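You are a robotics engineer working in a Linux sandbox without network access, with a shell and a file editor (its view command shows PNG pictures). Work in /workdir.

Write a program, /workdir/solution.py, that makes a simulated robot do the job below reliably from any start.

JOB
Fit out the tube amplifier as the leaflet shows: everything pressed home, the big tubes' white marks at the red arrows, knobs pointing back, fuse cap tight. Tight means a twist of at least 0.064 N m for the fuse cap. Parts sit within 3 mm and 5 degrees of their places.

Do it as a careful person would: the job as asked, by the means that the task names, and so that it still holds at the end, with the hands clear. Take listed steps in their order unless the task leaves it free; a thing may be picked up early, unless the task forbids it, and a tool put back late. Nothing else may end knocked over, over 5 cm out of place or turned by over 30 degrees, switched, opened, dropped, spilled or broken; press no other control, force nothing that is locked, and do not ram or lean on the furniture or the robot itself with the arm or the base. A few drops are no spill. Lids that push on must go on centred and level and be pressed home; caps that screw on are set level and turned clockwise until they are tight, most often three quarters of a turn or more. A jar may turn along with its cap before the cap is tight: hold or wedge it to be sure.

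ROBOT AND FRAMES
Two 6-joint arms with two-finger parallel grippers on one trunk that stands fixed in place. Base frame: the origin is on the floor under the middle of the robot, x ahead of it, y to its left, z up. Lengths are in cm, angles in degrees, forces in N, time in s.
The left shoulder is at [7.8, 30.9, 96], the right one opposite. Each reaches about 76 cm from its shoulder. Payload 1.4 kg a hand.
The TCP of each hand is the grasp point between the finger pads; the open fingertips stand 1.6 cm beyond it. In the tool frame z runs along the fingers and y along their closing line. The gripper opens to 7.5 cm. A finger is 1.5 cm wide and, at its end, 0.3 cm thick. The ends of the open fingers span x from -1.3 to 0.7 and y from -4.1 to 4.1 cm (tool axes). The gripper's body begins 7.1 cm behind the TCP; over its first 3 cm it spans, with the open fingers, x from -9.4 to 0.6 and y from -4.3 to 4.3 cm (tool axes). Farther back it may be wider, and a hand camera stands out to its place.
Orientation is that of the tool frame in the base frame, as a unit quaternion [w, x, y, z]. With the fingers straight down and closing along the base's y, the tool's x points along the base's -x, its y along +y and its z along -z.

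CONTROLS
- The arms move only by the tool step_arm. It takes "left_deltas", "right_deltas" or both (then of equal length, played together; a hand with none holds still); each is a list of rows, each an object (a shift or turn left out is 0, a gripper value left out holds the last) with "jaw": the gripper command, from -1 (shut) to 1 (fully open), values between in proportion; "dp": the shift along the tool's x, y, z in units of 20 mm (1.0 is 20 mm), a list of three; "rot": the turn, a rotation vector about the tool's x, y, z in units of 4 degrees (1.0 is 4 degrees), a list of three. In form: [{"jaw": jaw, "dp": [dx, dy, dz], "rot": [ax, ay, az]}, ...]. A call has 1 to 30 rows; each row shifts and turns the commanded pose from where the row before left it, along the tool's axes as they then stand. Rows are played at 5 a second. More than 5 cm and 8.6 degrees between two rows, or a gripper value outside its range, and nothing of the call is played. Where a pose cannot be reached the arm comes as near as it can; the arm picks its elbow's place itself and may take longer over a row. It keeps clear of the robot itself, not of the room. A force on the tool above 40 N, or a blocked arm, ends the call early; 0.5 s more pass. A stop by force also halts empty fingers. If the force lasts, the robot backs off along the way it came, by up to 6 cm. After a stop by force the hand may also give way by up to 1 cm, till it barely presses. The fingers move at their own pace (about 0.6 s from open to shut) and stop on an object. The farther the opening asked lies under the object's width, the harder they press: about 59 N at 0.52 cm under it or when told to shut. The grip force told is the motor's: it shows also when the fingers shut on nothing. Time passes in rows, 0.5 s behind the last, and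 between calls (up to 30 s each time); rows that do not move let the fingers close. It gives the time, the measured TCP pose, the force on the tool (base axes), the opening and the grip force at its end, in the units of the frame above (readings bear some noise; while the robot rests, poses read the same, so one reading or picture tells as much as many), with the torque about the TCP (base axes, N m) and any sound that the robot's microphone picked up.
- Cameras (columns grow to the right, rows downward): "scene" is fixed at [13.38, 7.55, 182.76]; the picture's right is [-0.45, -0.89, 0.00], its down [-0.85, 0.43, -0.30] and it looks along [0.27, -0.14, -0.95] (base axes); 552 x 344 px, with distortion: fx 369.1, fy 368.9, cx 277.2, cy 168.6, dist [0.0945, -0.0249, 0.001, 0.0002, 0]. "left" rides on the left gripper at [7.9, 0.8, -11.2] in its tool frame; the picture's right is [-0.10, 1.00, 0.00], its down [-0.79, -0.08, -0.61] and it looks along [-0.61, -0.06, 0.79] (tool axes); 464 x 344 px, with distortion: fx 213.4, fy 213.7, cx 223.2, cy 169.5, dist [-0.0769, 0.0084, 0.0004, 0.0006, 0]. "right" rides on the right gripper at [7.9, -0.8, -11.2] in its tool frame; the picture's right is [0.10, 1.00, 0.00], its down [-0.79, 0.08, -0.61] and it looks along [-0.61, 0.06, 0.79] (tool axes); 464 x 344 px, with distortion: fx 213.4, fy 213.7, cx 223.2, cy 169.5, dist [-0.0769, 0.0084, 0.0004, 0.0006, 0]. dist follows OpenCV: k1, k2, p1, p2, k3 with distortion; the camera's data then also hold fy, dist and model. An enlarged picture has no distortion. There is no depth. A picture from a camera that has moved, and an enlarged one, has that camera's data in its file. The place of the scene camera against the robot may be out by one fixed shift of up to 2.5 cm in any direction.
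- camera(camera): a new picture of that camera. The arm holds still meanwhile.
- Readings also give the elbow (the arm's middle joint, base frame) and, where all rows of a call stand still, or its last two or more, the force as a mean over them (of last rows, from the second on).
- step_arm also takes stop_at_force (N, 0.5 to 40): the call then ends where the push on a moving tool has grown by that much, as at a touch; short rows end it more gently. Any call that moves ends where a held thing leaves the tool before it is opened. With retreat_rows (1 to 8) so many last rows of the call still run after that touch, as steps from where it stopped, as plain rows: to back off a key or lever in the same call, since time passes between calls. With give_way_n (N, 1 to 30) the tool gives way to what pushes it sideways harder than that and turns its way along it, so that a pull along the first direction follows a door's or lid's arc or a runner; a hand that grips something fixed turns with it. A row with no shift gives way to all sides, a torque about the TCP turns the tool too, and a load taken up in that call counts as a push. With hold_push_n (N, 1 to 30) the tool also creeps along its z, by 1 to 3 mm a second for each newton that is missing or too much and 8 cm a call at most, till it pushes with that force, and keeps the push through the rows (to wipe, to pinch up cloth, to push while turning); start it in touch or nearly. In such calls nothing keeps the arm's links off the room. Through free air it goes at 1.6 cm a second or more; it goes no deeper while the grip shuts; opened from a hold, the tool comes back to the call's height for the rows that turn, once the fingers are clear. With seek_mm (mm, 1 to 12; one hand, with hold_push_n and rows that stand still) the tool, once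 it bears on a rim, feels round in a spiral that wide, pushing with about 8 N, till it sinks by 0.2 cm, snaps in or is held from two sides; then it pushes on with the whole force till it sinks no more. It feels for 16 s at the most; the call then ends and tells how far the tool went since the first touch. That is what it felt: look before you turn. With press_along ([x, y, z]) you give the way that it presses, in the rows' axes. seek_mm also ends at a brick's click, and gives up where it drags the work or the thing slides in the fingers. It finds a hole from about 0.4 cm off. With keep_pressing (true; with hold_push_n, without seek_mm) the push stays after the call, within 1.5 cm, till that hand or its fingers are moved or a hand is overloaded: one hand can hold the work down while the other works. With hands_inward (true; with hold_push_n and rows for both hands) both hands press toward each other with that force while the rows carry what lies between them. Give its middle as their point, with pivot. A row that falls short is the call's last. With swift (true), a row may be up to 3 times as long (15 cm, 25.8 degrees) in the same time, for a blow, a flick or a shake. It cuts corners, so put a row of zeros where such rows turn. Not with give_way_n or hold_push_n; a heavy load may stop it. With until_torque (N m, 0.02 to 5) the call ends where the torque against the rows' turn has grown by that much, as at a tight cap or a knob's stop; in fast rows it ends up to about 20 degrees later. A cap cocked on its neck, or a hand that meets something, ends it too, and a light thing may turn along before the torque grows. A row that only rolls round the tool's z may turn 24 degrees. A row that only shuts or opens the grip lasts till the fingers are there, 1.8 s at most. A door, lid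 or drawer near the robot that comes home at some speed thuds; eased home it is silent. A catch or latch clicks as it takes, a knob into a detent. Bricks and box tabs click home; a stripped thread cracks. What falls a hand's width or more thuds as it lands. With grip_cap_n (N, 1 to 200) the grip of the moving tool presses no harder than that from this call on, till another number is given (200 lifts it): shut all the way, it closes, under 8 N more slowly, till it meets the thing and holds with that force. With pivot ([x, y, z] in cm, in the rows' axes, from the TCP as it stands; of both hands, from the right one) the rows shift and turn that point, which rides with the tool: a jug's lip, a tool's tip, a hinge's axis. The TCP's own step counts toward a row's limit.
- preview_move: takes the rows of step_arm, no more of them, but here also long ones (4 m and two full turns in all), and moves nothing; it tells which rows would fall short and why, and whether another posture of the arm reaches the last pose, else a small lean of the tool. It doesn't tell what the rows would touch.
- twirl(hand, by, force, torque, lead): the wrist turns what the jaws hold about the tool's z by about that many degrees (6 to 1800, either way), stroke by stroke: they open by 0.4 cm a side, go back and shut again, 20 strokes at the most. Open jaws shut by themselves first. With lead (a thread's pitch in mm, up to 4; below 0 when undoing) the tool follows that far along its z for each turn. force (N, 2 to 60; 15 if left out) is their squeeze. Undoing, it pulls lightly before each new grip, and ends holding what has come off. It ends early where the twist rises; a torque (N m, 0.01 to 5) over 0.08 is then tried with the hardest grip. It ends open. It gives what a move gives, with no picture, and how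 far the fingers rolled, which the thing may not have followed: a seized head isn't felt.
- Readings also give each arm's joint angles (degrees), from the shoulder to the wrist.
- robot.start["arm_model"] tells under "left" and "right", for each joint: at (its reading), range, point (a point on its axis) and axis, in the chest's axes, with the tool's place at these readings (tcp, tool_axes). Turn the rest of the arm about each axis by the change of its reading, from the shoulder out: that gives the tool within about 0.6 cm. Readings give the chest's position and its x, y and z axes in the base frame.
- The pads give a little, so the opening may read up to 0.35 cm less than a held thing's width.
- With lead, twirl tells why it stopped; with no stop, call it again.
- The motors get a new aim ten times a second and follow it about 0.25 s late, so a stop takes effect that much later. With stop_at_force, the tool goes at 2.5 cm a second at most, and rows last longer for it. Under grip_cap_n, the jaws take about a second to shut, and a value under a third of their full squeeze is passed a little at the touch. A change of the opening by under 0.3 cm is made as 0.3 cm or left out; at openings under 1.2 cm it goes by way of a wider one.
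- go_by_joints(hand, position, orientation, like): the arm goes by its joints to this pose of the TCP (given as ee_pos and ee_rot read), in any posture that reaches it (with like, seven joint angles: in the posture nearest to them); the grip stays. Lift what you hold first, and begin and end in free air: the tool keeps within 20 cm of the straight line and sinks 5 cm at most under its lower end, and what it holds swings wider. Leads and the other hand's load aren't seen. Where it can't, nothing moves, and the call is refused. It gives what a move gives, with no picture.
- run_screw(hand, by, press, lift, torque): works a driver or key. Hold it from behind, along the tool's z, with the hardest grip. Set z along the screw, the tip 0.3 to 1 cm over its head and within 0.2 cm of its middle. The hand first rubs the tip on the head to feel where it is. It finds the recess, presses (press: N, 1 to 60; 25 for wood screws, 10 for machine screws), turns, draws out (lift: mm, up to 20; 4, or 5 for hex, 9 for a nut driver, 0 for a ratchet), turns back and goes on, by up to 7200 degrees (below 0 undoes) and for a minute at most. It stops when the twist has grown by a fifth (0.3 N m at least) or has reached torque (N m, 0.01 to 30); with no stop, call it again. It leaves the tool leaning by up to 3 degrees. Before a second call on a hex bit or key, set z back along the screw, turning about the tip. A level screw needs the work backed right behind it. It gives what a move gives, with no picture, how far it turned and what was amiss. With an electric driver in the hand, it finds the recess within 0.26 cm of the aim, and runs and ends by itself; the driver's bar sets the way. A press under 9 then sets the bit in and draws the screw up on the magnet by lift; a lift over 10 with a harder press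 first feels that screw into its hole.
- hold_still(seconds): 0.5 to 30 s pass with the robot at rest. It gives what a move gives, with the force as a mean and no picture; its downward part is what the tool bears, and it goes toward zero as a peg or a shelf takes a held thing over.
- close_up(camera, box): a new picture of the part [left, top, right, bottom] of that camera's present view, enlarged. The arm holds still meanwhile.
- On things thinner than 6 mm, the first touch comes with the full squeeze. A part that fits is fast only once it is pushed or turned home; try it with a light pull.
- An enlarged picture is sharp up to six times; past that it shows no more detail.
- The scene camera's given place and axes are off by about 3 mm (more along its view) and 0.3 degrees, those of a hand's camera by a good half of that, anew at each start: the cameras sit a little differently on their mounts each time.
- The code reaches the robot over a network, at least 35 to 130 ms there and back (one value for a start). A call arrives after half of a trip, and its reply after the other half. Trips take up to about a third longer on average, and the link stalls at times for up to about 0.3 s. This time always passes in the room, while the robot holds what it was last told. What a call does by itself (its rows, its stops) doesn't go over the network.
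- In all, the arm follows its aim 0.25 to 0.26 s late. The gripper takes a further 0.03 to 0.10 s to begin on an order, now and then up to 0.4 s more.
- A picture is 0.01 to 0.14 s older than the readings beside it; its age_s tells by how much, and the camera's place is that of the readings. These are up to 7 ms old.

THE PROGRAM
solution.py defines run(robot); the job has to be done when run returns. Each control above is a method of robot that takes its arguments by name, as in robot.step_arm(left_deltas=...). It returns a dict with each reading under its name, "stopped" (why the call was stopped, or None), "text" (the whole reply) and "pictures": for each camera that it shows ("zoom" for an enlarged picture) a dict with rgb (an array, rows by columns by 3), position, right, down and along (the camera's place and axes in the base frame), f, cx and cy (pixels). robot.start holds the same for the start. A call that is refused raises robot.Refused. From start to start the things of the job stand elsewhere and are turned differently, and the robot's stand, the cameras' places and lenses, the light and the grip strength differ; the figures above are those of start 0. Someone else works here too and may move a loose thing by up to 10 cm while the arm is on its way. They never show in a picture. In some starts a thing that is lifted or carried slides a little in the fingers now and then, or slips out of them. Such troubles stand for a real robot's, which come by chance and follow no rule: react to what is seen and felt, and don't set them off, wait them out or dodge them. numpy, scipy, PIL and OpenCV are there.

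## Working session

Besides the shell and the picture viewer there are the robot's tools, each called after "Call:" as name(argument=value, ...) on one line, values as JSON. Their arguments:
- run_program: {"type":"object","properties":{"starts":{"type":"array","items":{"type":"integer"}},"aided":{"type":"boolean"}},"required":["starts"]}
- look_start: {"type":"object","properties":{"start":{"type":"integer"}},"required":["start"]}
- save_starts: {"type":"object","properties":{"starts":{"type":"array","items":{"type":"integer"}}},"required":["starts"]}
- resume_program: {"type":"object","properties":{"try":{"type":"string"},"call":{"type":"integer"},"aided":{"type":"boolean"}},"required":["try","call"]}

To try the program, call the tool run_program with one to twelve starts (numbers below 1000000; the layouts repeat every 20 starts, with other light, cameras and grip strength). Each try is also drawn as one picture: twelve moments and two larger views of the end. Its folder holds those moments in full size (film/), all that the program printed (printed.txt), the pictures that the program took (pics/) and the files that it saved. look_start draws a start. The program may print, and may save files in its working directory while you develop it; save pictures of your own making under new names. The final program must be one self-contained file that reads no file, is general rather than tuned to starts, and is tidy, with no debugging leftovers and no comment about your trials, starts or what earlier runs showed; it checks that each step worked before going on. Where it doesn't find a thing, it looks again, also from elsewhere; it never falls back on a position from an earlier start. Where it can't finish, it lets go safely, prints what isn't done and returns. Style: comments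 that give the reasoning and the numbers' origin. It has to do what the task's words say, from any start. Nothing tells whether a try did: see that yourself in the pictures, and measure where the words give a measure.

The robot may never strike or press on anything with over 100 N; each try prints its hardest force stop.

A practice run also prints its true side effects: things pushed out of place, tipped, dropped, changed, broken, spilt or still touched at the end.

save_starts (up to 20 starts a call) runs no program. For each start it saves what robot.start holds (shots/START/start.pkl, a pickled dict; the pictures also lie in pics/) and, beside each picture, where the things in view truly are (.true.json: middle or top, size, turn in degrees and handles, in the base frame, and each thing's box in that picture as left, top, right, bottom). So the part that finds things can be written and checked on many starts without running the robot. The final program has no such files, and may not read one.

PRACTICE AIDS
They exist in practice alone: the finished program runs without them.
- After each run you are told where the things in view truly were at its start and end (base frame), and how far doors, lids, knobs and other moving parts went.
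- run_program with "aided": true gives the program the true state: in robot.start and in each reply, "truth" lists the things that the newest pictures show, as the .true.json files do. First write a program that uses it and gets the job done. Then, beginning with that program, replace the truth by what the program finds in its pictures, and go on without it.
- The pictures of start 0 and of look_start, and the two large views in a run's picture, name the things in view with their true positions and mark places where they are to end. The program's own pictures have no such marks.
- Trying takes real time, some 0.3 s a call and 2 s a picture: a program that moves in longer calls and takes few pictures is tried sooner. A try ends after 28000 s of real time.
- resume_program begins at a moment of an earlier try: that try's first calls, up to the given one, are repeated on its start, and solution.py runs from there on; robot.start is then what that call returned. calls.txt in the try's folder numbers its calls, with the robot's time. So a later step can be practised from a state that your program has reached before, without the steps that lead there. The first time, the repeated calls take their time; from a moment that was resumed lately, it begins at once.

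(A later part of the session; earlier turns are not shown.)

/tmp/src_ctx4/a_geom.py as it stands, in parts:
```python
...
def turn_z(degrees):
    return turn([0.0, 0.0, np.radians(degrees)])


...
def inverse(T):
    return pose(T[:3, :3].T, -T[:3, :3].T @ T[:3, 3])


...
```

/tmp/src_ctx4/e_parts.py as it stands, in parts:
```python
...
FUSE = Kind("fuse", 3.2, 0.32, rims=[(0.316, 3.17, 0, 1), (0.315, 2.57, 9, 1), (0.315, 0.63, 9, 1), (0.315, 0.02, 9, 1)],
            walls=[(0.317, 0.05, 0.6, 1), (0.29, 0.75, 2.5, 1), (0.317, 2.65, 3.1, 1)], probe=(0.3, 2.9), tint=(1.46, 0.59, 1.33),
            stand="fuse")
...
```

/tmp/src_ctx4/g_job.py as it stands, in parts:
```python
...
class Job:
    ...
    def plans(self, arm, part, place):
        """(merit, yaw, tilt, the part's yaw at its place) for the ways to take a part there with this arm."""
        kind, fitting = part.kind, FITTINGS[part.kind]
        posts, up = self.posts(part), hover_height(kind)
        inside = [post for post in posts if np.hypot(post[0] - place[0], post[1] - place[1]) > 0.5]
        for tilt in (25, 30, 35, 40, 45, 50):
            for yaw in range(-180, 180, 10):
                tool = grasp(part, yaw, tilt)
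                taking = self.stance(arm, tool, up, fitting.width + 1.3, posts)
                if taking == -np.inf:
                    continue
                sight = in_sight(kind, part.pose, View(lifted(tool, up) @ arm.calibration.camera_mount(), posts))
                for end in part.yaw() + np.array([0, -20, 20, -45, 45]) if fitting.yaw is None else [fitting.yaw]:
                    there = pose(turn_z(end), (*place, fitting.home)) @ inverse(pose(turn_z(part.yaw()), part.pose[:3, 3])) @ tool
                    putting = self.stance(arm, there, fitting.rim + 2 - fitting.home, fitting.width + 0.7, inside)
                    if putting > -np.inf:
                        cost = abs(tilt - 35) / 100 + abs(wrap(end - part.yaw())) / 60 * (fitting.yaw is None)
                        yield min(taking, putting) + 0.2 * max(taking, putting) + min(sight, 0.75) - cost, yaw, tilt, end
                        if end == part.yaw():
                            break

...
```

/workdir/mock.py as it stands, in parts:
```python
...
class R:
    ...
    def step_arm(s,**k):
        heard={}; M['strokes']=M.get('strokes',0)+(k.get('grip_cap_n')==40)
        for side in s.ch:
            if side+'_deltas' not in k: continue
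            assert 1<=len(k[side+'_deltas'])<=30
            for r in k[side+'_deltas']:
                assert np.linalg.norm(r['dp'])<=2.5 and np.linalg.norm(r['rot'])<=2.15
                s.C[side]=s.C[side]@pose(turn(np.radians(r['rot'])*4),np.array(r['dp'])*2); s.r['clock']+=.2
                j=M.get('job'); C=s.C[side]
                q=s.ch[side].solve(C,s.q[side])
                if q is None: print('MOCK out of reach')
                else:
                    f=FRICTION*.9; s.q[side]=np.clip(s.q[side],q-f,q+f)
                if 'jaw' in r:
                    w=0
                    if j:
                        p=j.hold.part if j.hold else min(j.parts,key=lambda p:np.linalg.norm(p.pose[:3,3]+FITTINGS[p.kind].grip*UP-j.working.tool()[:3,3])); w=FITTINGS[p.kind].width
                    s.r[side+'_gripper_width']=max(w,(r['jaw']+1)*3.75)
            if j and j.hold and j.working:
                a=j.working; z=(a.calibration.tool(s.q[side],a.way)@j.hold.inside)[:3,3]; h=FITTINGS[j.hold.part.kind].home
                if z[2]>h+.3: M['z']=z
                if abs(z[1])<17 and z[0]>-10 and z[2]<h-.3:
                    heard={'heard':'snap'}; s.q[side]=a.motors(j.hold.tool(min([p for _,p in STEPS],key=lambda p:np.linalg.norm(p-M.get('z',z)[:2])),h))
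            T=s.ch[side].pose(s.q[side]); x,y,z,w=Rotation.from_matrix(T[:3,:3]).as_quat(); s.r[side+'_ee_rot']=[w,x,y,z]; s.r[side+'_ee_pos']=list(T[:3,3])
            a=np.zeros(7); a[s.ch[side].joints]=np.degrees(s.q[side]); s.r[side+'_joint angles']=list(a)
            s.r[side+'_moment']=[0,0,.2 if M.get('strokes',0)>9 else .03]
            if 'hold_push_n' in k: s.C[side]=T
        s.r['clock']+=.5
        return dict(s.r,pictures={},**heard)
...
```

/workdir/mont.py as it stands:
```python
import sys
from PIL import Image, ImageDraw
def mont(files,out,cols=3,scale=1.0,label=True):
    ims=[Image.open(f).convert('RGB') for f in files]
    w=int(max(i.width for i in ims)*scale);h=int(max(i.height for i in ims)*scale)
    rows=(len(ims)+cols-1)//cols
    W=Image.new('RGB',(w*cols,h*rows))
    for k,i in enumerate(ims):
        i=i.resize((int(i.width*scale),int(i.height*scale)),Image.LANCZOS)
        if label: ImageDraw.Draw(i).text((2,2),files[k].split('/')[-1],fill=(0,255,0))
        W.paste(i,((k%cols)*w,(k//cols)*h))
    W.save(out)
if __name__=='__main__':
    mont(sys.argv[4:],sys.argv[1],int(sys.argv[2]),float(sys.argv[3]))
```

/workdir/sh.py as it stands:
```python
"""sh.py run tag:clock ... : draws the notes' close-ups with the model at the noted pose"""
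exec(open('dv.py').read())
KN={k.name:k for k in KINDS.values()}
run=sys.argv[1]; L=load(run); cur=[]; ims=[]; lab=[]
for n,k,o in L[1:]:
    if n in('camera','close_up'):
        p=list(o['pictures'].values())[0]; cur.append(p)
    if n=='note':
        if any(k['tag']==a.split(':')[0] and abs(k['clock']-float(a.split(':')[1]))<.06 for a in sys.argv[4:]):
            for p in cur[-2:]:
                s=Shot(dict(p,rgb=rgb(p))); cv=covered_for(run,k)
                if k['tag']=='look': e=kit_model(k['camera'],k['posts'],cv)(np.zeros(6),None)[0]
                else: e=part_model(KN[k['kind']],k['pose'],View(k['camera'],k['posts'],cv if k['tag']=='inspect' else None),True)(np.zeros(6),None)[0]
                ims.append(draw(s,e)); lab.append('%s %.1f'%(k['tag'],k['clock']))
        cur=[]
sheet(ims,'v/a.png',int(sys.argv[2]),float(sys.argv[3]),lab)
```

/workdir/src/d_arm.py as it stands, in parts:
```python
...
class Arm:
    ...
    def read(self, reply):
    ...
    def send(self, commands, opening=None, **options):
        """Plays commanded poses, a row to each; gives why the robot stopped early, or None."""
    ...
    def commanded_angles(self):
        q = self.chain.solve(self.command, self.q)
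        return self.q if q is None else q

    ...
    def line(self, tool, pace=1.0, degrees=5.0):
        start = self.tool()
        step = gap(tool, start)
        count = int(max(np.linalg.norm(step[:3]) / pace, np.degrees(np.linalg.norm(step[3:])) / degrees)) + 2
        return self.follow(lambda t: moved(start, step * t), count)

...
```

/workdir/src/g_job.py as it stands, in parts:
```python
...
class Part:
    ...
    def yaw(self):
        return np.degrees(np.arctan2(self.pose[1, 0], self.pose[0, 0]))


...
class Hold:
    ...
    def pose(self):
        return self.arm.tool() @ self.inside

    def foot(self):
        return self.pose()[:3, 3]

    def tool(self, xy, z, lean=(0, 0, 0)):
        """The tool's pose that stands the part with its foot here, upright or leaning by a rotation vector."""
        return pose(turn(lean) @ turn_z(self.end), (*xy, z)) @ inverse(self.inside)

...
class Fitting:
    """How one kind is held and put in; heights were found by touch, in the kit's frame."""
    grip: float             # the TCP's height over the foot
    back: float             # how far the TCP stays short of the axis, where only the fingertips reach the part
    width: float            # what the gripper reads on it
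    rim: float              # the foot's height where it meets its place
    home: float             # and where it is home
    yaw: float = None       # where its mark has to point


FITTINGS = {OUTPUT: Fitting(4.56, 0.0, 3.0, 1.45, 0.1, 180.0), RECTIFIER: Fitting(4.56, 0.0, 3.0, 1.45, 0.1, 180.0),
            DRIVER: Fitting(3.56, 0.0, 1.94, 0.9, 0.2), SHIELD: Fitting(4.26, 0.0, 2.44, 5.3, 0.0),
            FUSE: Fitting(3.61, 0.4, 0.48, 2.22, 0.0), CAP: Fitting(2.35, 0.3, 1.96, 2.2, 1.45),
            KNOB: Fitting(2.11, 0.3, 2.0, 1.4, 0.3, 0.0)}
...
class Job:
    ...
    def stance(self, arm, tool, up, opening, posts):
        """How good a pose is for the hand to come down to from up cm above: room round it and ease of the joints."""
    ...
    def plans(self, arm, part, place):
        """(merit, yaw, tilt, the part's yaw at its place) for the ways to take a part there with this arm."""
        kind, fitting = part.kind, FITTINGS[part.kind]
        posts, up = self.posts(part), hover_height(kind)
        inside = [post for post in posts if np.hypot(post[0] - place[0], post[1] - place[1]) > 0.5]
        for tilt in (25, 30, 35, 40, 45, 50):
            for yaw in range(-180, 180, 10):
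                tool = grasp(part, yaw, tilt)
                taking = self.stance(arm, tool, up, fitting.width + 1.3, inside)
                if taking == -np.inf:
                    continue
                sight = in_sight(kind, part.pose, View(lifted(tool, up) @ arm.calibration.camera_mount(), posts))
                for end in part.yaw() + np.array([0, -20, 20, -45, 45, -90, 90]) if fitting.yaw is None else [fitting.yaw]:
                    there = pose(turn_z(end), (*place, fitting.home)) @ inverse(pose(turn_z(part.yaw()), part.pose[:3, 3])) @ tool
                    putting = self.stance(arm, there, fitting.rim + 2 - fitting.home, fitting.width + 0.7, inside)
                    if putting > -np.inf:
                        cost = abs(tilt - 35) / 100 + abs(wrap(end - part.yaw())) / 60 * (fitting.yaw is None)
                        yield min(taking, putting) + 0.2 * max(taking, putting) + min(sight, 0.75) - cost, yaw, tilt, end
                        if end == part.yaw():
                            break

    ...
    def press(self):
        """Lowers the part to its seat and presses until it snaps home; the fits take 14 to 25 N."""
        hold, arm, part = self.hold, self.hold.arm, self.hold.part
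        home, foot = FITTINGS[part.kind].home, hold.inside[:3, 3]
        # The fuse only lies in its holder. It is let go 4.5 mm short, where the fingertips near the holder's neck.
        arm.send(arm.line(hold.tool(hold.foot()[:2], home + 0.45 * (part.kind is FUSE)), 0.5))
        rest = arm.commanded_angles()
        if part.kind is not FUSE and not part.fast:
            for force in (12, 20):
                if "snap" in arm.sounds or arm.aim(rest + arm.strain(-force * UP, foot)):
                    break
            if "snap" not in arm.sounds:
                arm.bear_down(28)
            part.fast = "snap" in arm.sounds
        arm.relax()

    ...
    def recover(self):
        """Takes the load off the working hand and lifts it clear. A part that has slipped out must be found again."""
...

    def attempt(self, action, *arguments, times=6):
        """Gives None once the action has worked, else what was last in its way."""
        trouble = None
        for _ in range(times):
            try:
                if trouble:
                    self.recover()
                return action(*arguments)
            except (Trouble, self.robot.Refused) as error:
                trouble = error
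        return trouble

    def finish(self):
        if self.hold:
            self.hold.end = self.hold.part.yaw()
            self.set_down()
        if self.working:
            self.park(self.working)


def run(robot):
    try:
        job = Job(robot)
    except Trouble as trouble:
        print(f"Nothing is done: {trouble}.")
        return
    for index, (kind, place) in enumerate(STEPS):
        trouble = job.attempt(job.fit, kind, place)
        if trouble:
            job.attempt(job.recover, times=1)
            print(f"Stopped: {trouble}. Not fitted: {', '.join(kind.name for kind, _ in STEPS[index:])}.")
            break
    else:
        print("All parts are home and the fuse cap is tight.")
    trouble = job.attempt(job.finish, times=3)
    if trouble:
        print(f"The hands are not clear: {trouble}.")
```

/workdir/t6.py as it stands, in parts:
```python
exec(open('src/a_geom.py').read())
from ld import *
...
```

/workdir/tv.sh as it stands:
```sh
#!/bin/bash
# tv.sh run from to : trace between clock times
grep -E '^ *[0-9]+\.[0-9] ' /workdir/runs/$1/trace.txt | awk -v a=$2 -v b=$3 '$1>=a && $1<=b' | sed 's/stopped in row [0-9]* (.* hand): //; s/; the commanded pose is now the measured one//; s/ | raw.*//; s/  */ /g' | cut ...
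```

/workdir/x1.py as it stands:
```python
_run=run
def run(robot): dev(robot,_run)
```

```bash
cd /workdir; python3 - <<'E'
s=open('src/g_job.py').read()
s=s.replace("taking = self.stance(arm, tool, up, fitting.width + 1.3, inside)","taking = self.stance(arm, tool, up, fitting.width + 1.3, posts)")
s=s.replace('''    yaw: float = None       # where its mark has to point
''','''    yaw: float = None       # where its mark has to point
    short: float = 0.0      # how far over home it is let go, where the fingertips can't follow it all the way
''')
s=s.replace("FUSE: Fitting(3.61, 0.4, 0.48, 2.22, 0.0)","FUSE: Fitting(3.61, 0.4, 0.48, 2.22, 0.0, short=0.45)")
s=s.replace('''                    there = pose(turn_z(end), (*place, fitting.home)) @ inverse(pose(turn_z(part.yaw()), part.pose[:3, 3])) @ tool
''','''                    seated = pose(turn_z(end - part.yaw()), (*place, fitting.home + fitting.short))
                    there = seated @ pose(None, -part.pose[:3, 3]) @ tool
''')
s=s.replace('''        home, foot = FITTINGS[part.kind].home, hold.inside[:3, 3]
        # The fuse only lies in its holder. It is let go 4.5 mm short, where the fingertips near the holder's neck.
        arm.send(arm.line(hold.tool(hold.foot()[:2], home + 0.45 * (part.kind is FUSE)), 0.5))
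        rest = arm.commanded_angles()
        if part.kind is not FUSE and not part.fast:
''','''        fitting, foot = FITTINGS[part.kind], hold.inside[:3, 3]
        arm.send(arm.line(hold.tool(hold.foot()[:2], fitting.home + fitting.short), 0.5))
        rest = arm.commanded_angles()
        if part.kind is not FUSE and not part.fast:      # the fuse just stands in its holder
''')
old=s[s.index("    def attempt(self"):s.index("    def finish(self")]
s=s.replace(old,'''    def attempt(self, action, *arguments, times=6):
        """Gives None once the action has worked, else what was last in its way."""
        for _ in range(times):
            try:
                return action(*arguments)
            except (Trouble, self.robot.Refused) as error:
                trouble = error
            with suppress(Trouble, self.robot.Refused):
                self.recover()
        return trouble

''')
s=s.replace("            job.attempt(job.recover, times=1)\n","")
open('src/g_job.py','w').write(s)
s=open('src/a_geom.py').read()
s="from contextlib import suppress\n"+s
open('src/a_geom.py','w').write(s)
E
./build.sh x1.py && OMP_NUM_THREADS=1 timeout 550 python3 mock.py 2>&1 | tail -5; grep -E "TROUBLE|choose|sweep|END|Error" /tmp/mock/trace.txt | cut -c1-150 | tail -n +10
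```

```text
Stopped: no knob could be taken to its place. Not fitted: knob, knob, knob, knob.
mock time 122.9646987915039
 383.2 choose ('[-4.5  21.5  -4.96] y0.0 t0.0', 'left', (-50, 50, np.float64(0.0)))
 422.8 choose ('[ 2.   24.   -4.96] y0.0 t0.0', 'left', (-50, 50, np.float64(0.0)))
 461.1 sweep (40, -80, 50)
 651.9 choose ('[-14.3  -12.8   -4.96] y25.0 t0.0', 'right', (60, 45, 0.0))
 698.0 TROUBLE check the knob isn't home
 703.4 choose None
 703.4 TROUBLE fit no knob could be taken to its place
 707.3 choose None
 707.3 TROUBLE fit no knob could be taken to its place
 710.3 choose None
 710.3 TROUBLE fit no knob could be taken to its place
 713.3 choose None
 713.3 TROUBLE fit no knob could be taken to its place
 716.3 choose None
 716.3 TROUBLE fit no knob could be taken to its place
 724.2 END calls 502 pics 249 cpu 122
```

```bash
cd /workdir; awk '$1>=676 && $1<=704' /tmp/mock/trace.txt | cut -c1-150
```

```text
 680.6 watch sh 0.87/670 [0.0] - [-6.62  4.48  2.  ] y-0.0 t0.1  | raw None
 685.8 land [-0.13 -0.1   0.79] F [ 0.5  1.1 -0.7]
 688.2  aim [-4.37 -3.19 -5.51] F [ 0.5  1.1 -0.7]
 689.5  aim [-5.08 -3.71 -6.94] F [ 0.5  1.1 -0.7]
 693.5  aim [-5.06 -3.7  -6.93] F [ 0.5  1.1 -0.7]
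 693.5 bore [-5.06 -3.7  -6.93] F [ 0.5  1.1 -0.7]
 695.0  aim [-5.03 -3.68 -6.92] F [ 0.5  1.1 -0.7]
 695.0 pressed False
 698.0 inspect knob True sh 0.87/670 [0.0] - [-11.63   0.82  -6.92] y-0.8 t14.1 
 698.0 TROUBLE check the knob isn't home
 698.0 RECOVER
 703.4 ===== knob (-6.6, 4.5) call 490
 703.4 choose None
 703.4 TROUBLE fit no knob could be taken to its place
 703.4 RECOVER
```

```bash
cd /workdir; sed -i 's/if abs(z\[1\])<17 and z\[0\]>-10 and z\[2\]<h-.3:/if (j.hold.part.place or abs(z[1])<17 and z[0]>-10) and z[2]<h-.3:/' mock.py; OMP_NUM_THREADS=1 timeout 550 python3 mock.py 2>&1 | tail -5; grep -E "TROUBLE|choose|sweep|END|Error" /tmp/mock/trace.txt | cut -c1-150 | tail -n +13
```

```text
All parts are home and the fuse cap is tight.
mock time 140.0957477092743
 651.9 choose ('[-14.3  -12.8   -4.96] y25.0 t0.0', 'right', (60, 45, 0.0))
 692.7 choose ('[-14.3  -18.6   -4.96] y-40.0 t0.0', 'right', (-30, 45, 0.0))
 729.9 choose ('[-14.3  -24.4   -4.96] y65.0 t0.0', 'right', (50, 35, 0.0))
 767.9 choose ('[-14.3  -30.2   -4.96] y-15.0 t0.0', 'right', (-40, 35, 0.0))
 808.8 END calls 574 pics 296 cpu 139
```

Call:
run_program(starts=[16,17,18,19], aided=true)

```text
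start 16: the program ran to its end; ended at 1092 s after 761 calls; force stops 0; side effects: none; picture: runs/023_start16/film.png
truly, at the start (base frame, cm): cartridge fuse middle [53.5, 21.5, 77.0], turned -90.0 degrees; rectifier tube middle [53.0, 30.0, 79.6], turned -55.0 degrees; output tube middle [45.5, 22.5, 80.7], turned -140.0 degrees; output tube middle [45.5, 30.0, 80.7], turned -70.0 degrees; driver tube middle [59.5, -21.5, 78.6], turned -90.0 degrees; driver tube middle [59.5, -26.7, 78.6], turned -90.0 degrees; driver tube middle [59.5, -31.9, 78.6], turned -90.0 degrees; tube shield middle [52.0, -21.1, 78.4], turned -90.0 degrees; tube shield middle [52.0, -26.7, 78.4], turned -90.0 degrees; tube shield middle [52.0, -32.3, 78.4], turned -90.0 degrees; fuse cap middle [60.0, 24.0, 76.6], turned -90.0 degrees; pointer knob middle [43.7, -12.8, 76.4], turned -65.0 degrees; pointer knob middle [43.7, -18.6, 76.4], turned -130.0 degrees; pointer knob middle [43.7, -24.4, 76.4], turned -25.0 degrees; pointer knob middle [43.7, -30.2, 76.4], turned -105.0 degrees
truly, at the end (base frame, cm): rectifier tube middle [58.2, 13.0, 84.5], turned -90.0 degrees; output tube middle [58.2, 6.5, 85.6], turned -90.0 degrees; output tube middle [58.2, 0.0, 85.6], turned -90.0 degrees; tube shield middle [58.2, -12.5, 83.4], turned -89.0 degrees; tube shield middle [58.2, -6.5, 83.4], turned -90.0 degrees; tube shield middle [64.2, -12.5, 83.4], turned -89.0 degrees; fuse cap middle [51.6, 13.0, 83.0], turned -86.0 degrees; pointer knob middle [51.6, -6.5, 81.7], turned -89.0 degrees; pointer knob middle [51.6, -1.0, 81.7], turned -90.0 degrees; pointer knob middle [51.6, -12.0, 81.7], turned -87.0 degrees; pointer knob middle [51.6, 4.5, 81.7],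 turned -90.0 degrees
All parts are home and the fuse cap is tight.

start 17: the program ran to its end; ended at 1207 s after 791 calls; force stops 0; side effects: none; picture: runs/023_start17/film.png
truly, at the start (base frame, cm): rectifier tube middle [53.0, 30.0, 79.6], turned -55.0 degrees; output tube middle [45.5, 22.5, 80.7], turned -140.0 degrees; output tube middle [45.5, 30.0, 80.7], turned -70.0 degrees; driver tube middle [59.5, -21.5, 78.6], turned -90.0 degrees; driver tube middle [59.5, -26.7, 78.6], turned -90.0 degrees; driver tube middle [59.5, -31.9, 78.6], turned -90.0 degrees; tube shield middle [52.0, -21.1, 78.4], turned -90.0 degrees; tube shield middle [52.0, -26.7, 78.4], turned -90.0 degrees; tube shield middle [52.0, -32.3, 78.4], turned -90.0 degrees; fuse cap middle [60.0, 24.0, 76.6], turned -90.0 degrees; pointer knob middle [43.7, -12.8, 76.4], turned -65.0 degrees; pointer knob middle [43.7, -18.6, 76.4], turned -130.0 degrees; pointer knob middle [43.7, -24.4, 76.4], turned -25.0 degrees; pointer knob middle [43.7, -30.2, 76.4], turned -105.0 degrees; amplifier kit board middle [55.0, 0.0, 75.7], turned -90.0 degrees; amplifier chassis middle [58.0, 0.0, 81.2], turned -90.0 degrees
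truly, at the end (base frame, cm): rectifier tube middle [58.2, 13.0, 84.5], turned -89.0 degrees; output tube middle [58.2, 6.5, 85.6], turned -90.0 degrees; output tube middle [58.2, 0.0, 85.6], turned -91.0 degrees; tube shield middle [58.2, -12.5, 83.4], turned -89.0 degrees; tube shield middle [58.2, -6.5, 83.4], turned -95.0 degrees; tube shield middle [64.2, -12.5, 83.4], turned -89.0 degrees; fuse cap middle [51.6, 13.0, 83.0], turned -88.0 degrees; pointer knob middle [51.6, 4.5, 81.7], turned -90.0 degrees; pointer knob middle [51.6, -1.0, 81.7], turned -90.0 degrees; pointer knob middle [51.6, -12.0, 81.7], turned -90.0 degrees; pointer knob middle [51.6, -6.5, 81.7], turned -89.0 degrees
All parts are home and the fuse cap is tight.

start 18: the program ran to its end; ended at 1497 s after 1058 calls; force stops 0; side effects: none; picture: runs/023_start18/film.png
truly, at the start (base frame, cm): rectifier tube middle [53.0, 30.0, 79.6], turned -55.0 degrees; output tube middle [45.5, 22.5, 80.7], turned -140.0 degrees; output tube middle [45.5, 30.0, 80.7], turned -70.0 degrees; driver tube middle [59.5, -21.5, 78.6], turned -90.0 degrees; driver tube middle [59.5, -26.7, 78.6], turned -90.0 degrees; driver tube middle [59.5, -31.9, 78.6], turned -90.0 degrees; tube shield middle [52.0, -21.1, 78.4], turned -90.0 degrees; tube shield middle [52.0, -26.7, 78.4], turned -90.0 degrees; tube shield middle [52.0, -32.3, 78.4], turned -90.0 degrees; fuse cap middle [60.0, 24.0, 76.6], turned -90.0 degrees; pointer knob middle [43.7, -12.8, 76.4], turned -65.0 degrees; pointer knob middle [43.7, -18.6, 76.4], turned -130.0 degrees; pointer knob middle [43.7, -24.4, 76.4], turned -25.0 degrees; pointer knob middle [43.7, -30.2, 76.4], turned -105.0 degrees
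truly, at the end (base frame, cm): rectifier tube middle [58.2, 13.0, 84.5], turned -90.0 degrees; output tube middle [58.2, 6.5, 85.6], turned -90.0 degrees; output tube middle [58.2, 0.0, 85.6], turned -90.0 degrees; tube shield middle [58.2, -12.5, 83.4], turned -90.0 degrees; tube shield middle [58.2, -6.5, 83.4], turned -90.0 degrees; tube shield middle [64.2, -12.5, 83.4], turned -90.0 degrees; fuse cap middle [51.6, 13.0, 83.0], turned -88.0 degrees; pointer knob middle [51.6, -12.0, 81.7], turned -80.0 degrees; pointer knob middle [51.6, -1.0, 81.7], turned -96.0 degrees; pointer knob middle [51.6, -6.5, 81.7], turned -99.0 degrees; pointer knob middle [51.6, 4.5, 81.7], turned -91.0 degrees
All parts are home and the fuse cap is tight.

start 19: the program ran to its end; ended at 854 s after 770 calls; force stops 0; side effects: none; picture: runs/023_start19/film.png
truly, at the start (base frame, cm): rectifier tube middle [53.0, 30.0, 79.6], turned -55.0 degrees; output tube middle [45.5, 22.5, 80.7], turned -140.0 degrees; output tube middle [45.5, 30.0, 80.7], turned -70.0 degrees; driver tube middle [59.5, -21.5, 78.6], turned -90.0 degrees; driver tube middle [59.5, -26.7, 78.6], turned -90.0 degrees; driver tube middle [59.5, -31.9, 78.6], turned -90.0 degrees; tube shield middle [52.0, -21.1, 78.4], turned -90.0 degrees; tube shield middle [52.0, -26.7, 78.4], turned -90.0 degrees; tube shield middle [52.0, -32.3, 78.4], turned -90.0 degrees; fuse cap middle [60.0, 24.0, 76.6], turned -90.0 degrees; pointer knob middle [43.7, -12.8, 76.4], turned -65.0 degrees; pointer knob middle [43.7, -18.6, 76.4], turned -130.0 degrees; pointer knob middle [43.7, -24.4, 76.4], turned -25.0 degrees; pointer knob middle [43.7, -30.2, 76.4], turned -105.0 degrees
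truly, at the end (base frame, cm): rectifier tube middle [58.1, 13.0, 84.5], turned -90.0 degrees; output tube middle [58.1, 6.5, 85.6], turned -90.0 degrees; output tube middle [58.1, 0.0, 85.6], turned -90.0 degrees; tube shield middle [58.1, -12.5, 83.4], turned -90.0 degrees; tube shield middle [58.1, -6.5, 83.4], turned -90.0 degrees; tube shield middle [64.1, -12.5, 83.4], turned -90.0 degrees; fuse cap middle [60.1, 24.0, 76.6], turned -90.0 degrees; pointer knob middle [43.8, -12.8, 76.4], turned -65.0 degrees; pointer knob middle [43.8, -18.6, 76.4], turned -130.0 degrees; pointer knob middle [43.8, -24.4, 76.4], turned -25.0 degrees; pointer knob middle [43.8, -30.2, 76.4], turned -105.0 degrees
Stopped: no fuse could be taken to its place. Not fitted: fuse, fuse cap, knob, knob, knob, knob.
```

```bash
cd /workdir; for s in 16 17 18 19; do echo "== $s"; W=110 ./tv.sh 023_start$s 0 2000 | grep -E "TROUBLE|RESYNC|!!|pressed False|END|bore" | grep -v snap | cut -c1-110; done
```

```text
== 16
 95.2 RESYNC [ 0.18 -0.08 1.59 -1.98 0.13 -0.16] sag [-0.09 0.05 -0.28 -0.12 -0.18 0.07]
 100.8 RESYNC [-0.19 -0.67 -1.13 1.62 -0.2 0.18] sag [-0.09 0.05 -0.28 -0.12 -0.18 0.07]
 117.7 bore [-0.05 -0.35 -0.01] F [-4.6 2.4 0.7]
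 124.1 RESYNC [ 0.22 2.58 -4.86 4.49 0.31 -0.26] sag [-0.09 0.05 -0.28 -0.12 -0.18 0.07]
 171.3 bore [ 0.17 -0.09 0.02] F [-6.2 2. 2. ]
 178.3 RESYNC [-0.02 -0.99 -1.24 2.84 0.13 -0.22] sag [-0.21 -1.07 0.03 -1.36 -0.38 0.44]
 185.7 RESYNC [-0.26 0.79 1.05 -1.7 -1.01 0.35] sag [-0.21 -1.07 0.03 -1.36 -0.38 0.44]
 332.0 bore [0.11 0.28 0.18] F [-3.2 -1.3 1.1]
 442.6 bore [ 1.31 0.26 -1.35] F [-3.3 -0.1 2.1]
 447.5 RESYNC [-0.12 -0.65 -0.87 1.65 -0.32 -0.14] sag [ 0.14 -0.31 -0.49 0.24 0.1 0.15]
 462.5 RESYNC [-0.24 -0.08 1.58 -1.5 -0.58 -0.06] sag [ 0.14 -0.31 -0.49 0.24 0.1 0.15]
 478.8 RESYNC [ 0.22 2.6 -2.25 0.92 0.49 -0.02] sag [ 0.22 -0.41 -0.86 0.59 0.51 0.32]
 501.9 bore [ 0.01 0.38 -0.14] F [-2.5 -1.9 0.1]
 561.5 bore [ 0.01 0.27 -0.09] F [-2.9 0.3 -1.4]
 578.8 RESYNC [ 0.27 -0.2 0.55 -1.53 -0.26 0.24] sag [-0.09 -0.95 -0.75 -0.08 -0.34 0.43]
 608.5 pressed False
 902.4 bore [-0.04 0.35 0.21] F [-3.6 -1.9 1.6]
 972.1 bore [ 0.15 -0.01 0.26] F [-2.2 -1.2 1.6]
1034.9 bore [0.01 0.32 0.23] F [-2.1 -1.5 0.8]
1082.4 bore [ 0.11 -0.06 0.24] F [-2. -0.7 1.1]
1092.0 RESYNC [-0.38 1.8 -1.61 1.03 -1.19 -0.6 ] sag [-0.06 -1.99 -1.69 2.42 0.23 0.26]
1092.0 END calls 761 pics 376 cpu 177
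== 17
 83.9 bore [ 0.12 -0.12 0.01] F [-4.7 2.2 2.2]
 90.6 RESYNC [ 0.04 4.37 -9. 6.93 -0.13 -0.07] sag [-0.07 -0.34 -0.21 0.05 -0.03 -0.04]
 98.7 RESYNC [-0.43 -1.27 0.5 -0.79 -1.59 0.1 ] sag [-0.07 -0.34 -0.21 0.05 -0.03 -0.04]
 138.1 bore [ 0.45 0.04 -0.02] F [-0.6 0.4 -0.7]
 186.8 bore [ 0.03 -0.37 -0.03] F [-5.5 1.3 1. ]
 193.3 RESYNC [ 0.35 0.02 -2.58 2.95 0.03 -0.01] sag [ 0.09 -0.61 -0.51 0.18 0.41 -0.13]
 261.1 bore [ 0.01 -0.03 0.15] F [-6.9 -2.7 1.2]
 266.7 RESYNC [-0.18 -0.35 -2.23 2.71 -0.29 0.12] sag [ 0. -0.09 -0.19 -0.24 0.13 0.03]
 315.5 bore [ 0.11 -0.01 0.16] F [-3.7 -1.3 0.5]
 320.8 RESYNC [-0.07 -0.31 -1.37 2.11 -0.18 0.03] sag [ 0.06 0.05 0.1 -0.64 0.34 -0.15]
 364.5 bore [-0.07 0.11 0.18] F [-2.4 -1.2 1.6]
 443.3 bore [ 0.2 0.11 -0.18] F [-3.8 -1.6 -0.1]
 448.4 RESYNC [-0.11 -0.33 -1.44 1.73 -0.41 0.03] sag [-0. -0.54 0.39 -0.8 0.22 -0.25]
 499.9 bore [ 0.11 0.52 -0.15] F [-4.8 -2.4 2.3]
 505.3 RESYNC [ 0.33 -0.46 -2.05 2.77 0.5 0.15] sag [ 0.1 -0.81 1.53 -1.63 0.53 -0.22]
 533.8 RESYNC [ 0.6 -1.41 2.3 -0.75 0.76 0.4 ] sag [-0.47 0.21 0.69 -1.92 -0.03 -0.54]
 556.9 bore [ 0.21 0.07 -0.04] F [-2. -0.5 1.8]
 561.9 RESYNC [-0.26 -0.06 -1.44 1.38 -0.46 -0.3 ] sag [-0.68 0.09 0.57 -1.98 -0.22 -0.65]
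 615.2 pressed False
 877.3 RESYNC [ 0.15 1.49 -1.7 0.31 -0.35 -0.43] sag [-0.79 0.3 0.81 -1.99 -0.36 -0.77]
 953.1 bore [-0.08 0.27 0.32] F [-0.9 -2.4 0.9]
1035.1 bore [ 0. -0.05 0.32] F [-2.4 -0.8 1.7]
1050.1 RESYNC [-0.89 0.74 -1.87 1.43 -0.88 -0.74] sag [-0.87 -1.02 2.17 -2.14 0.13 -0.52]
1142.3 bore [-0.1 0.21 0.25] F [-3.1 -1.2 2.4]
1147.4 RESYNC [ 0.33 -0.47 -1.44 2.04 0.33 -0.16] sag [-0.16 -1.15 2.49 -1.84 0.75 -0.23]
1207.2 END calls 791 pics 354 cpu 163
== 18
 119.8 bore [ 0.06 -0.09 -0.05] F [-2.7 2.3 1.9]
 125.9 RESYNC [ 0.06 3.31 -5.25 4.32 0.15 0.1 ] sag [ 0.01 -0.26 -0.27 -0.26 0.02 0.2 ]
 134.1 RESYNC [-0.45 -0.95 0.42 -1.12 -1.77 -0.23] sag [ 0.01 -0.26 -0.27 -0.26 0.02 0.2 ]
 176.9 bore [ 0.22 -0.09 0.02] F [-3.5 1.8 -0.1]
 232.2 bore [ 0.04 -0.36 -0.03] F [-6. 1. 1.7]
 237.8 RESYNC [ 0.31 -0.06 -2.67 2.72 0.37 -0.12] sag [ 0.18 -0.21 -1.05 0.67 0.41 0.23]
 298.2 bore [-0.08 -0.09 0.07] F [-5.2 -2.4 2.2]
 303.3 RESYNC [-0.09 -0.58 -1.2 1.79 0.22 -0.1 ] sag [-0.01 -0.17 -0.43 0.37 0.14 0.22]
 354.1 bore [0.09 0.1 0.1 ] F [-3.6 -3.3 1.9]
 406.8 bore [ 0.14 -0.12 0.18] F [-1.3 -1.5 1.9]
 457.7 RESYNC [ 0.01 0.33 -1.52 -0.32 0.07 -0.17] sag [ 0.18 -0.28 -0.82 1.16 0.09 0.39]
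 481.0 bore [ 0.03 0.06 -0.28] F [-4.3 -1.7 1.3]
 485.9 RESYNC [ 0.06 -0.31 -1.03 2.26 -0.15 -0.12] sag [ 0.04 0.05 -0.93 1.34 -0.06 0.3 ]
 541.0 bore [-0.04 0.36 -0.21] F [-5.3 -0.6 0.3]
 594.5 bore [-0.11 0.27 -0.18] F [-3.5 0. 1.6]
 639.0 pressed False
 960.7 RESYNC [-0.03 1.35 -1.7 0.38 -0.47 -0.07] sag [ 0.08 -0.8 0.19 0.82 0.19 0.58]
 983.7 bore [-0.13 0.3 0.19] F [-3. -1.8 1. ]
1153.5 TROUBLE enter the knob won't go in
1250.0 bore [ 0.38 -0.1 0.11] F [-3.1 -1.8 1. ]
1254.9 TROUBLE check the knob doesn't point right
1379.3 bore [ 0.23 -0.06 0.17] F [-2.7 -1.9 1.9]
1384.2 TROUBLE check the knob doesn't point right
1465.3 bore [0.09 0.28 0.17] F [-2.1 -1.1 0.2]
1470.5 TROUBLE check the knob doesn't point right
1497.2 END calls 1058 pics 478 cpu 187
== 19
 83.7 bore [-0.02 -0.31 -0.05] F [-4.5 2.6 1.9]
 90.0 RESYNC [ 0.26 1.85 -5.35 4.84 0.4 -0.27] sag [-0.11 -0.32 0.14 -0.3 -0.02 0.06]
 97.9 RESYNC [-0.74 -0.23 0.67 -0.87 -1.48 -0.43] sag [-0.11 -0.32 0.14 -0.3 -0.02 0.06]
 137.2 bore [ 0.12 -0.07 0.02] F [-3.9 0.6 1.4]
 266.3 bore [-0.03 -0.04 0.08] F [-4.8 -3.3 1.6]
 272.2 RESYNC [-0.18 -0.21 -2.72 3.06 -0.12 -0.11] sag [ 0.13 -0.26 -0.26 0.11 0.19 0.15]
 322.2 bore [0.06 0.31 0.08] F [-2.6 -1.6 2.3]
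 373.4 bore [ 0.04 -0.06 0.16] F [-3.9 -1.1 1. ]
 378.5 RESYNC [-0.05 -0.51 -1.89 2.25 -0.17 0.03] sag [ 0.05 -0.15 -0.54 0.33 0.03 0.11]
 445.0 bore [ 0.14 -0.01 -0.16] F [-3.3 -0.7 1.5]
 509.2 bore [-0.02 0.34 -0.15] F [-4.3 -2.5 1.9]
 514.2 RESYNC [ 0.21 -0.56 -1.15 1.97 0.12 0.08] sag [ 0.11 0.04 -1.57 0.85 0.16 0.16]
 566.9 bore [ 0.12 -0.02 -0.02] F [-2.1 -1.2 1.7]
 571.8 RESYNC [-0.16 -0.14 -1.51 1.83 -0.16 -0.12] sag [-0.14 0.11 -1.3 0.49 0.1 0.04]
 580.7 RESYNC [ 0.14 -0.06 1.7 -0.58 -0.53 0.21] sag [-0.14 0.11 -1.3 0.49 0.1 0.04]
 617.2 pressed False
 622.8 TROUBLE check the fuse isn't in its place
 668.2 TROUBLE fit no fuse could be taken to its place
 712.6 TROUBLE fit no fuse could be taken to its place
 757.1 TROUBLE fit no fuse could be taken to its place
 781.0 RESYNC [-0.13 0.81 -1.57 1.09 0.45 0.2 ] sag [-0.07 0.04 -1.85 0.6 0.79 0.02]
 791.7 RESYNC [-0.1 -0.59 1.67 -0.69 -0.65 0.17] sag [-0.13 -0.21 -1.55 0.44 0.43 -0.28]
 801.5 TROUBLE fit no fuse could be taken to its place
 846.2 TROUBLE fit no fuse could be taken to its place
 853.5 END calls 770 pics 479 cpu 165
```

```bash
cd /workdir; W=140 ./tv.sh 023_start19 598 625; echo; W=140 ./tv.sh 023_start16 425 448; echo; for s in 16 17 18; do W=140 ./tv.sh 023_start$s 600 645 | grep -A2 "pressed False" | grep inspect; done
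```

```text
 599.2 taken 0.49 inside [2.44 0.01 2.62]
 603.7 watch sh 0.88/44 [1.1] - [-6.8 12.99 4.41] y-0.2 t0.6 err [-0.11 0. -0.03] tyaw -92.0 tilt 0
 608.9 watch sh 0.86/43 [0.3] - [-6.6 12.84 2.76] y-0.0 t0.5 err [-0.08 0.03 -0.08] tyaw -92.0 tilt 1
 613.0 land [0.02 0. 1.89] F [-1.2 -0.8 -0.1]
 614.2 aim [-0.09 0.05 1.21] F [ 2.1 -1.7 1.3]
 617.2 aim [0.03 0.03 0.54] F [-0.5 -0.4 0.3]
 617.2 pressed False
 620.5 inspect fuse False sh 0.42/21 [] - [-6.6 13. 0. ] y0.1 t0.0 err [-0.1 0. -0.04] tyaw -92.0 tilt 0
 622.8 inspect fuse False sh 0.46/23 [] - [-6.6 13. 0. ] y0.1 t0.0 err [-0.1 0. -0.04] tyaw -92.0 tilt 0
 622.8 TROUBLE check the fuse isn't in its place
 622.8 RECOVER

 425.0 watch sh 0.93/90 [1.2] - [ 6.09 -12.53 5.77] y-0.2 t0.2 err [ 0.09 0.08 -0.17] tyaw -90.0 tilt 1
 429.1 land [-0.06 0.06 4.75] F [-0.4 0.7 -0.8]
 433.5 aim [-0.21 0.01 -0.24] F [-1. -0.6 9.8]
 434.8 aim [-0.17 0.03 -0.25] F [-1.3 -0.2 9.9]
 437.4 !! 360 None snap
 439.0 aim [ 1.3 0.26 -1.48] F [-13.2 -4.2 15.2]
 442.6 bore [ 1.31 0.26 -1.35] F [-3.3 -0.1 2.1]
 444.1 aim [ 1.33 0.22 -1.37] F [-4.1 -1.8 1.2]
 444.1 pressed True
 447.5 RESYNC [-0.12 -0.65 -0.87 1.65 -0.32 -0.14] sag [ 0.14 -0.31 -0.49 0.24 0.1 0.15]
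 447.5 look False sh 0.76/32 inn [0. 0. 0. 0. 0. 0.]
 447.5 inspect shield True sh 0.88/74 [0.3] - [ 6.02 -12.46 -0.06] y-0.7 t0.4 err [-0.06 0.04 -0.1 ] tyaw -89.0 tilt 0
 447.5 ===== shield (0.0, -6.5) call 370
 447.5 choose ('[ -6.05 -26.69 -4.91] y-0.0 t0.0', 'right', (60, 45, np.float64(-0.009145342000440593)))

 612.1 inspect fuse True sh 0.58/29 [1.0] - [-6.77 13.21 0.09] y0.0 t0.4 err [-0.26 0.2 0.05] tyaw -91.0 tilt 0
 618.6 inspect fuse True sh 0.56/28 [1.0] - [-6.45 12.93 -0.02] y-0.0 t1.5 err [-0.09 -0.06 -0.06] tyaw -90.0 tilt 0
 642.1 inspect fuse True sh 0.60/30 [0.7] - [-6.57 12.94 -0.01] y-0.1 t1.2 err [-0.08 -0.03 -0.05] tyaw -91.0 tilt 0
```

```bash
cd /workdir; W=135 ./tv.sh 023_start18 985 1275 | grep -v " aim " | sed 's/ sh / /; s/ F \[.*//' | awk '/watch/{n++; if(n>5 && n<15) next} {print}' | head -60
```

```text
 985.3 pressed True
 988.6 inspect knob True 0.75/79 [0.9] M [-6.59 4.58 0.26] y-3.2 t0.3 err [-0.08 0.08 -0.08] yaw -2.2 tilt 0
 988.6 ===== knob (-6.6, -1.0) call 687
 988.6 choose ('[-14.33 -18.59 -4.94] y-39.9 t0.3', 'right', (-40, 35, 0.0))
1002.5 inspect knob True 0.90/85 [1.4] M [-14.31 -18.56 -4.95] y-39.9 t0.2 err [-0.11 0.03 0.01] yaw 0.1 tilt 0
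1002.5 inspect knob True 0.86/79 [1.5] M [-14.3 -24.36 -4.94] y64.9 t0.1 err [-0.1 0.04 0.02] yaw -0.1 tilt 0
1002.5 inspect knob True 0.80/76 [1.4] M [-14.28 -12.78 -4.96] y24.7 t0.1 err [-0.08 0.02 0. ] yaw -0.3 tilt 0
1007.3 inspect knob True 0.83/66 [1.5] - [-14.28 -18.53 -4.95] y-39.9 t0.2 err [-0.08 0.06 0.01] yaw 0.1 tilt 0
1011.5 taken 2.01 inside [ 1.12 -0.09 1.84]
1017.1 watch 0.83/68 [2.4] - [-6.99 -1.29 3.65] y-0.4 t0.9 err [ 0.12 0.02 -0.19] yaw 4.6 tilt 1
1022.4 watch 0.84/69 [2.4] - [-6.82 -0.89 2.1 ] y0.1 t0.5 err [ 0.19 0. -0.14] yaw 5.1 tilt 0
1026.4 land [-0.11 0.11 1.26]
1033.7 watch 0.83/70 [2.5] - [-6.64 -0.96 2.13] y0.1 t0.2 err [ 0.16 0.04 -0.11] yaw 5.1 tilt 0
1037.8 land [-0.06 -0.05 1.26]
1045.0 watch 0.80/68 [2.4] - [-6.46 -1.11 2. ] y-0.1 t0.2 err [ 0.14 -0. -0.14] yaw 4.9 tilt 0
1049.0 land [0.14 0.01 1.18]
1056.4 watch 0.86/68 [2.4] - [-6.45 -0.97 2.25] y0.0 t0.2 err [ 0.15 0.03 -0.19] yaw 5.0 tilt 0
1060.4 land [0.13 0.07 1.22]
1071.7 land [ 0. -0.07 1.24]
1083.0 land [-0.32 -0.12 1.24]
1094.3 land [-0.16 0.08 1.23]
1105.5 land [-0.01 0.06 1.23]
1117.0 land [-0.16 0.02 1.24]
1128.2 land [ 0.25 -0.08 1.22]
1139.5 land [ 0.06 -0.17 1.22]
1150.7 land [-0.13 -0.07 1.22]
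1153.5 TROUBLE enter the knob won't go in
1153.5 RECOVER
1156.6 ===== knob (-6.6, -1.0) call 803
1165.2 watch 0.86/71 [2.6] - [-6.56 -1.07 1.94] y-0.3 t0.2 err [ 0.15 0.03 -0.2 ] yaw 5.7 tilt 0
1169.2 land [-0.04 0.05 1.24]
1176.4 watch 0.81/66 [2.5] - [-6.58 -1.07 2.06] y0.1 t0.2 err [ 0.12 0.03 -0.18] yaw 6.1 tilt 0
1180.5 land [ 0.14 -0.01 1.25]
1187.7 watch 0.79/65 [2.5] - [-6.58 -1.03 1.94] y-0.1 t0.1 err [ 0.12 0.07 -0.2 ] yaw 5.9 tilt 0
1191.8 land [-0.16 -0.13 1.24]
1199.0 watch 0.82/68 [2.5] - [-6.71 -1.14 2.11] y-0.0 t0.0 err [ 0.19 0.06 -0.13] yaw 6.0 tilt 0
1203.1 land [0.04 0. 1.22]
1210.3 watch 0.81/66 [2.5] - [-6.68 -1.1 2.11] y-0.1 t0.1 err [ 0.11 -0. -0.13] yaw 5.9 tilt 0
1214.3 land [-0.14 0. 1.21]
1221.7 watch 0.87/71 [2.6] - [-6.67 -1.02 1.74] y0.2 t0.3 err [ 0.13 -0.02 -0.2 ] yaw 6.2 tilt 0
1225.7 land [-0.04 -0.06 1.2 ]
1233.0 watch 0.79/66 [2.5] - [-6.39 -0.95 2.06] y0.0 t0.1 err [ 0.11 0.05 -0.18] yaw 6.0 tilt 0
1237.2 land [0.19 0.1 1.32]
1245.0 !! 867 None snap
1250.0 bore [ 0.38 -0.1 0.11]
1251.6 pressed True
1254.9 inspect knob True 0.90/88 [1.6] M [-6.52 -0.98 0.25] y-6.2 t0.4 err [-0.12 0.02 -0.09] yaw -0.2 tilt 0
1254.9 TROUBLE check the knob doesn't point right
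1254.9 RECOVER
1259.5 ===== knob (-6.6, -1.0) call 880
1259.5 choose ('[-6.52 -0.98 0.25] y-6.2 t0.4', 'right', (-10, 50, 0.0))
1262.7 inspect knob True 0.86/72 [0.8] - [-6.51 -0.99 0.26] y-6.2 t0.4 err [-0.1 0.01 -0.08] yaw -0.2 tilt 0
1267.3 look True 0.70/167 inn [-0.03 0.01 0.01 -0.07 0.11 0.08]
1267.3 inspect knob True 0.91/63 [1.2] - [-6.52 -1.01 0.29] y-6.2 t0.4 err [-0.11 -0. -0.05] yaw -0.2 tilt 0
```

```bash
cd /workdir; W=135 ./tv.sh 023_start18 1268 1500 | grep -v " aim " | sed 's/ sh / /; s/ F \[.*//' | grep -vE "RECOVER|=====|look" | awk '/inspect knob True.*\[-14/{next} {print}' | head -48; for s in 16 17; do W=135 ./tv.sh 023_start$s 850 1500 | grep -E "choose|watch|pressed" | awk '/choose/{c=$0; sub(/.*right., /,"",c); n=0} /watch/{w=$0; sub(/.*err/,"",w); n++} /pressed/{print c, n-1, w}'; done
```

```text
1277.1 taken 2.01 inside [ 1.58 -0.01 1.74]
1280.0 pressed True
1283.3 inspect knob True 0.84/71 [0.4] - [-6.5 -0.99 0.26] y-3.1 t0.4 err [-0.09 0.01 -0.08] yaw 2.9 tilt 0
1283.3 choose ('[-14.3 -24.36 -4.94] y64.9 t0.1', 'right', (60, 35, 0.0))
1304.8 taken 2.01 inside [1.07 0.03 1.84]
1312.0 watch 0.87/74 [3.8] - [-6.62 -7.09 4.05] y-0.0 t0.8 err [ 0.19 -0. -0.19] yaw 9.0 tilt 1
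1317.5 watch 0.87/74 [3.8] - [-6.76 -6.61 1.93] y0.0 t0.1 err [ 0.24 -0.01 -0.21] yaw 9.0 tilt 0
1321.5 land [-0.05 -0.18 1.22]
1328.7 watch 0.92/77 [4.1] - [-6.44 -6.55 2.09] y-0.3 t0.0 err [ 0.26 0.05 -0.15] yaw 8.7 tilt 0
1332.8 land [-0.17 -0.01 1.21]
1340.0 watch 0.90/73 [4.4] - [-6.6 -6.51 1.86] y0.1 t0.5 err [ 0.21 -0.01 -0.18] yaw 9.1 tilt 1
1344.1 land [ 0.09 -0.03 1.22]
1351.3 watch 0.91/74 [4.4] - [-6.53 -6.21 2.18] y0.1 t0.5 err [ 0.26 -0.02 -0.16] yaw 9.1 tilt 1
1355.4 land [-0. 0.06 1.21]
1362.7 watch 0.87/72 [4.6, 0.8] - [-6.92 -6.51 2. ] y0.1 t1.0 err [-0.01 -0.01 -0.14] yaw 9.1 tilt 1
1366.7 land [0.05 0.13 1.2 ]
1374.3 !! 960 None snap
1379.3 bore [ 0.23 -0.06 0.17]
1380.9 pressed True
1384.2 inspect knob True 0.89/85 [2.1] M [-6.52 -6.47 0.25] y-9.0 t0.3 err [-0.12 0.03 -0.09] yaw 0.0 tilt 0
1384.2 TROUBLE check the knob doesn't point right
1388.8 choose ('[-6.52 -6.47 0.25] y-9.0 t0.3', 'right', (-10, 50, 0.0))
1392.7 inspect knob True 0.88/73 [0.7] - [-6.49 -6.47 0.25] y-9.0 t0.3 err [-0.09 0.03 -0.09] yaw 0.0 tilt 0
1397.1 inspect knob True 0.84/50 [1.2] - [-6.51 -6.44 0.28] y-9.0 t0.3 err [-0.1 0.06 -0.06] yaw 0.0 tilt 0
1404.1 taken 2.01 inside [1.38 0.08 1.56]
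1407.0 pressed True
1410.3 inspect knob True 0.87/73 [0.5] - [-6.49 -6.47 0.26] y-3.3 t0.2 err [-0.08 0.03 -0.08] yaw 5.7 tilt 0
1410.3 choose ('[-14.28 -12.78 -4.96] y24.7 t0.1', 'right', (70, 45, 0.0))
1427.3 taken 1.97 inside [1.64 0.15 1.65]
1432.2 watch 0.91/74 [3.1] - [ -7. -12.34 3.44] y-0.0 t0.4 err [-0.01 0.16 -0.1 ] yaw -10.0 tilt 1
1437.3 watch 0.87/73 [3.1] - [ -6.65 -11.95 2.11] y-0.2 t0.3 err [-0.05 0.15 -0.13] yaw -10.2 tilt 1
1441.4 land [-0.09 0.02 1.25]
1448.6 watch 0.90/74 [3.2] - [ -6.53 -11.94 2. ] y-0.1 t0.1 err [-0.03 0.16 -0.14] yaw -10.1 tilt 1
1452.6 land [0.11 0.11 1.17]
1460.2 !! 1027 None snap
1465.3 bore [0.09 0.28 0.17]
1466.8 pressed True
1470.5 inspect knob True 0.76/79 [2.2] M [ -6.54 -11.92 0.25] y8.9 t0.3 err [-0.14 0.09 -0.09] yaw -1.1 tilt 0
1470.5 TROUBLE check the knob doesn't point right
1475.1 choose ('[ -6.54 -11.92 0.25] y8.9 t0.3', 'right', (-10, 50, 0.0))
1480.3 inspect knob True 0.92/77 [1.3] - [ -6.56 -11.97 0.3 ] y8.9 t0.3 err [-0.16 0.03 -0.04] yaw -1.1 tilt 0
1484.9 inspect knob True 0.88/68 [1.0] - [ -6.54 -11.97 0.3 ] y8.9 t0.3 err [-0.14 0.03 -0.04] yaw -1.1 tilt 0
1486.3 taken 2.01 inside [1.38 0.03 1.65]
1489.2 pressed True
1492.5 inspect knob True 0.80/67 [0.5] - [ -6.48 -11.99 0.26] y2.2 t0.4 err [-0.07 0.01 -0.08] yaw -7.8 tilt 0
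1497.2 END calls 1058 pics 478 cpu 187
 2  [-0.04 0.03 -0.08] yaw -0.0 tilt 0
(-30, 45, 0.0)) 2  [-0.07 0.05 -0.07] yaw 0.2 tilt 0
(60, 50, 0.0)) 2  [-0.08 0.04 0.01] yaw -0.9 tilt 1
(50, 35, 0.0)) 1  [-0.09 0.06 -0.02] yaw -2.9 tilt 1
(70, 50, 0.0)) 4  [-0.19 0.05 0.02] yaw 0.1 tilt 1
(-40, 35, 0.0)) 3  [-0.27 0.03 0.01] yaw 0.0 tilt 0
(50, 35, 0.0)) 6  [-0.22 0.02 -0.05] yaw -0.3 tilt 0
(60, 35, 0.0)) 2  [-0.11 0.03 -0.04] yaw -0.0 tilt 0
```

```bash
cd /workdir; python3 sh.py 023_start18 4 0.8 inspect:1007.3 watch:1022.4 inspect:1254.9 inspect:1267.3; cp v/a.png v/b.png; python3 sh.py 023_start19 4 0.8 watch:608.9 inspect:620.5 inspect:622.8; python3 mont.py v/c.png 1 1 v/b.png v/a.png
```

```text
(no output)
```

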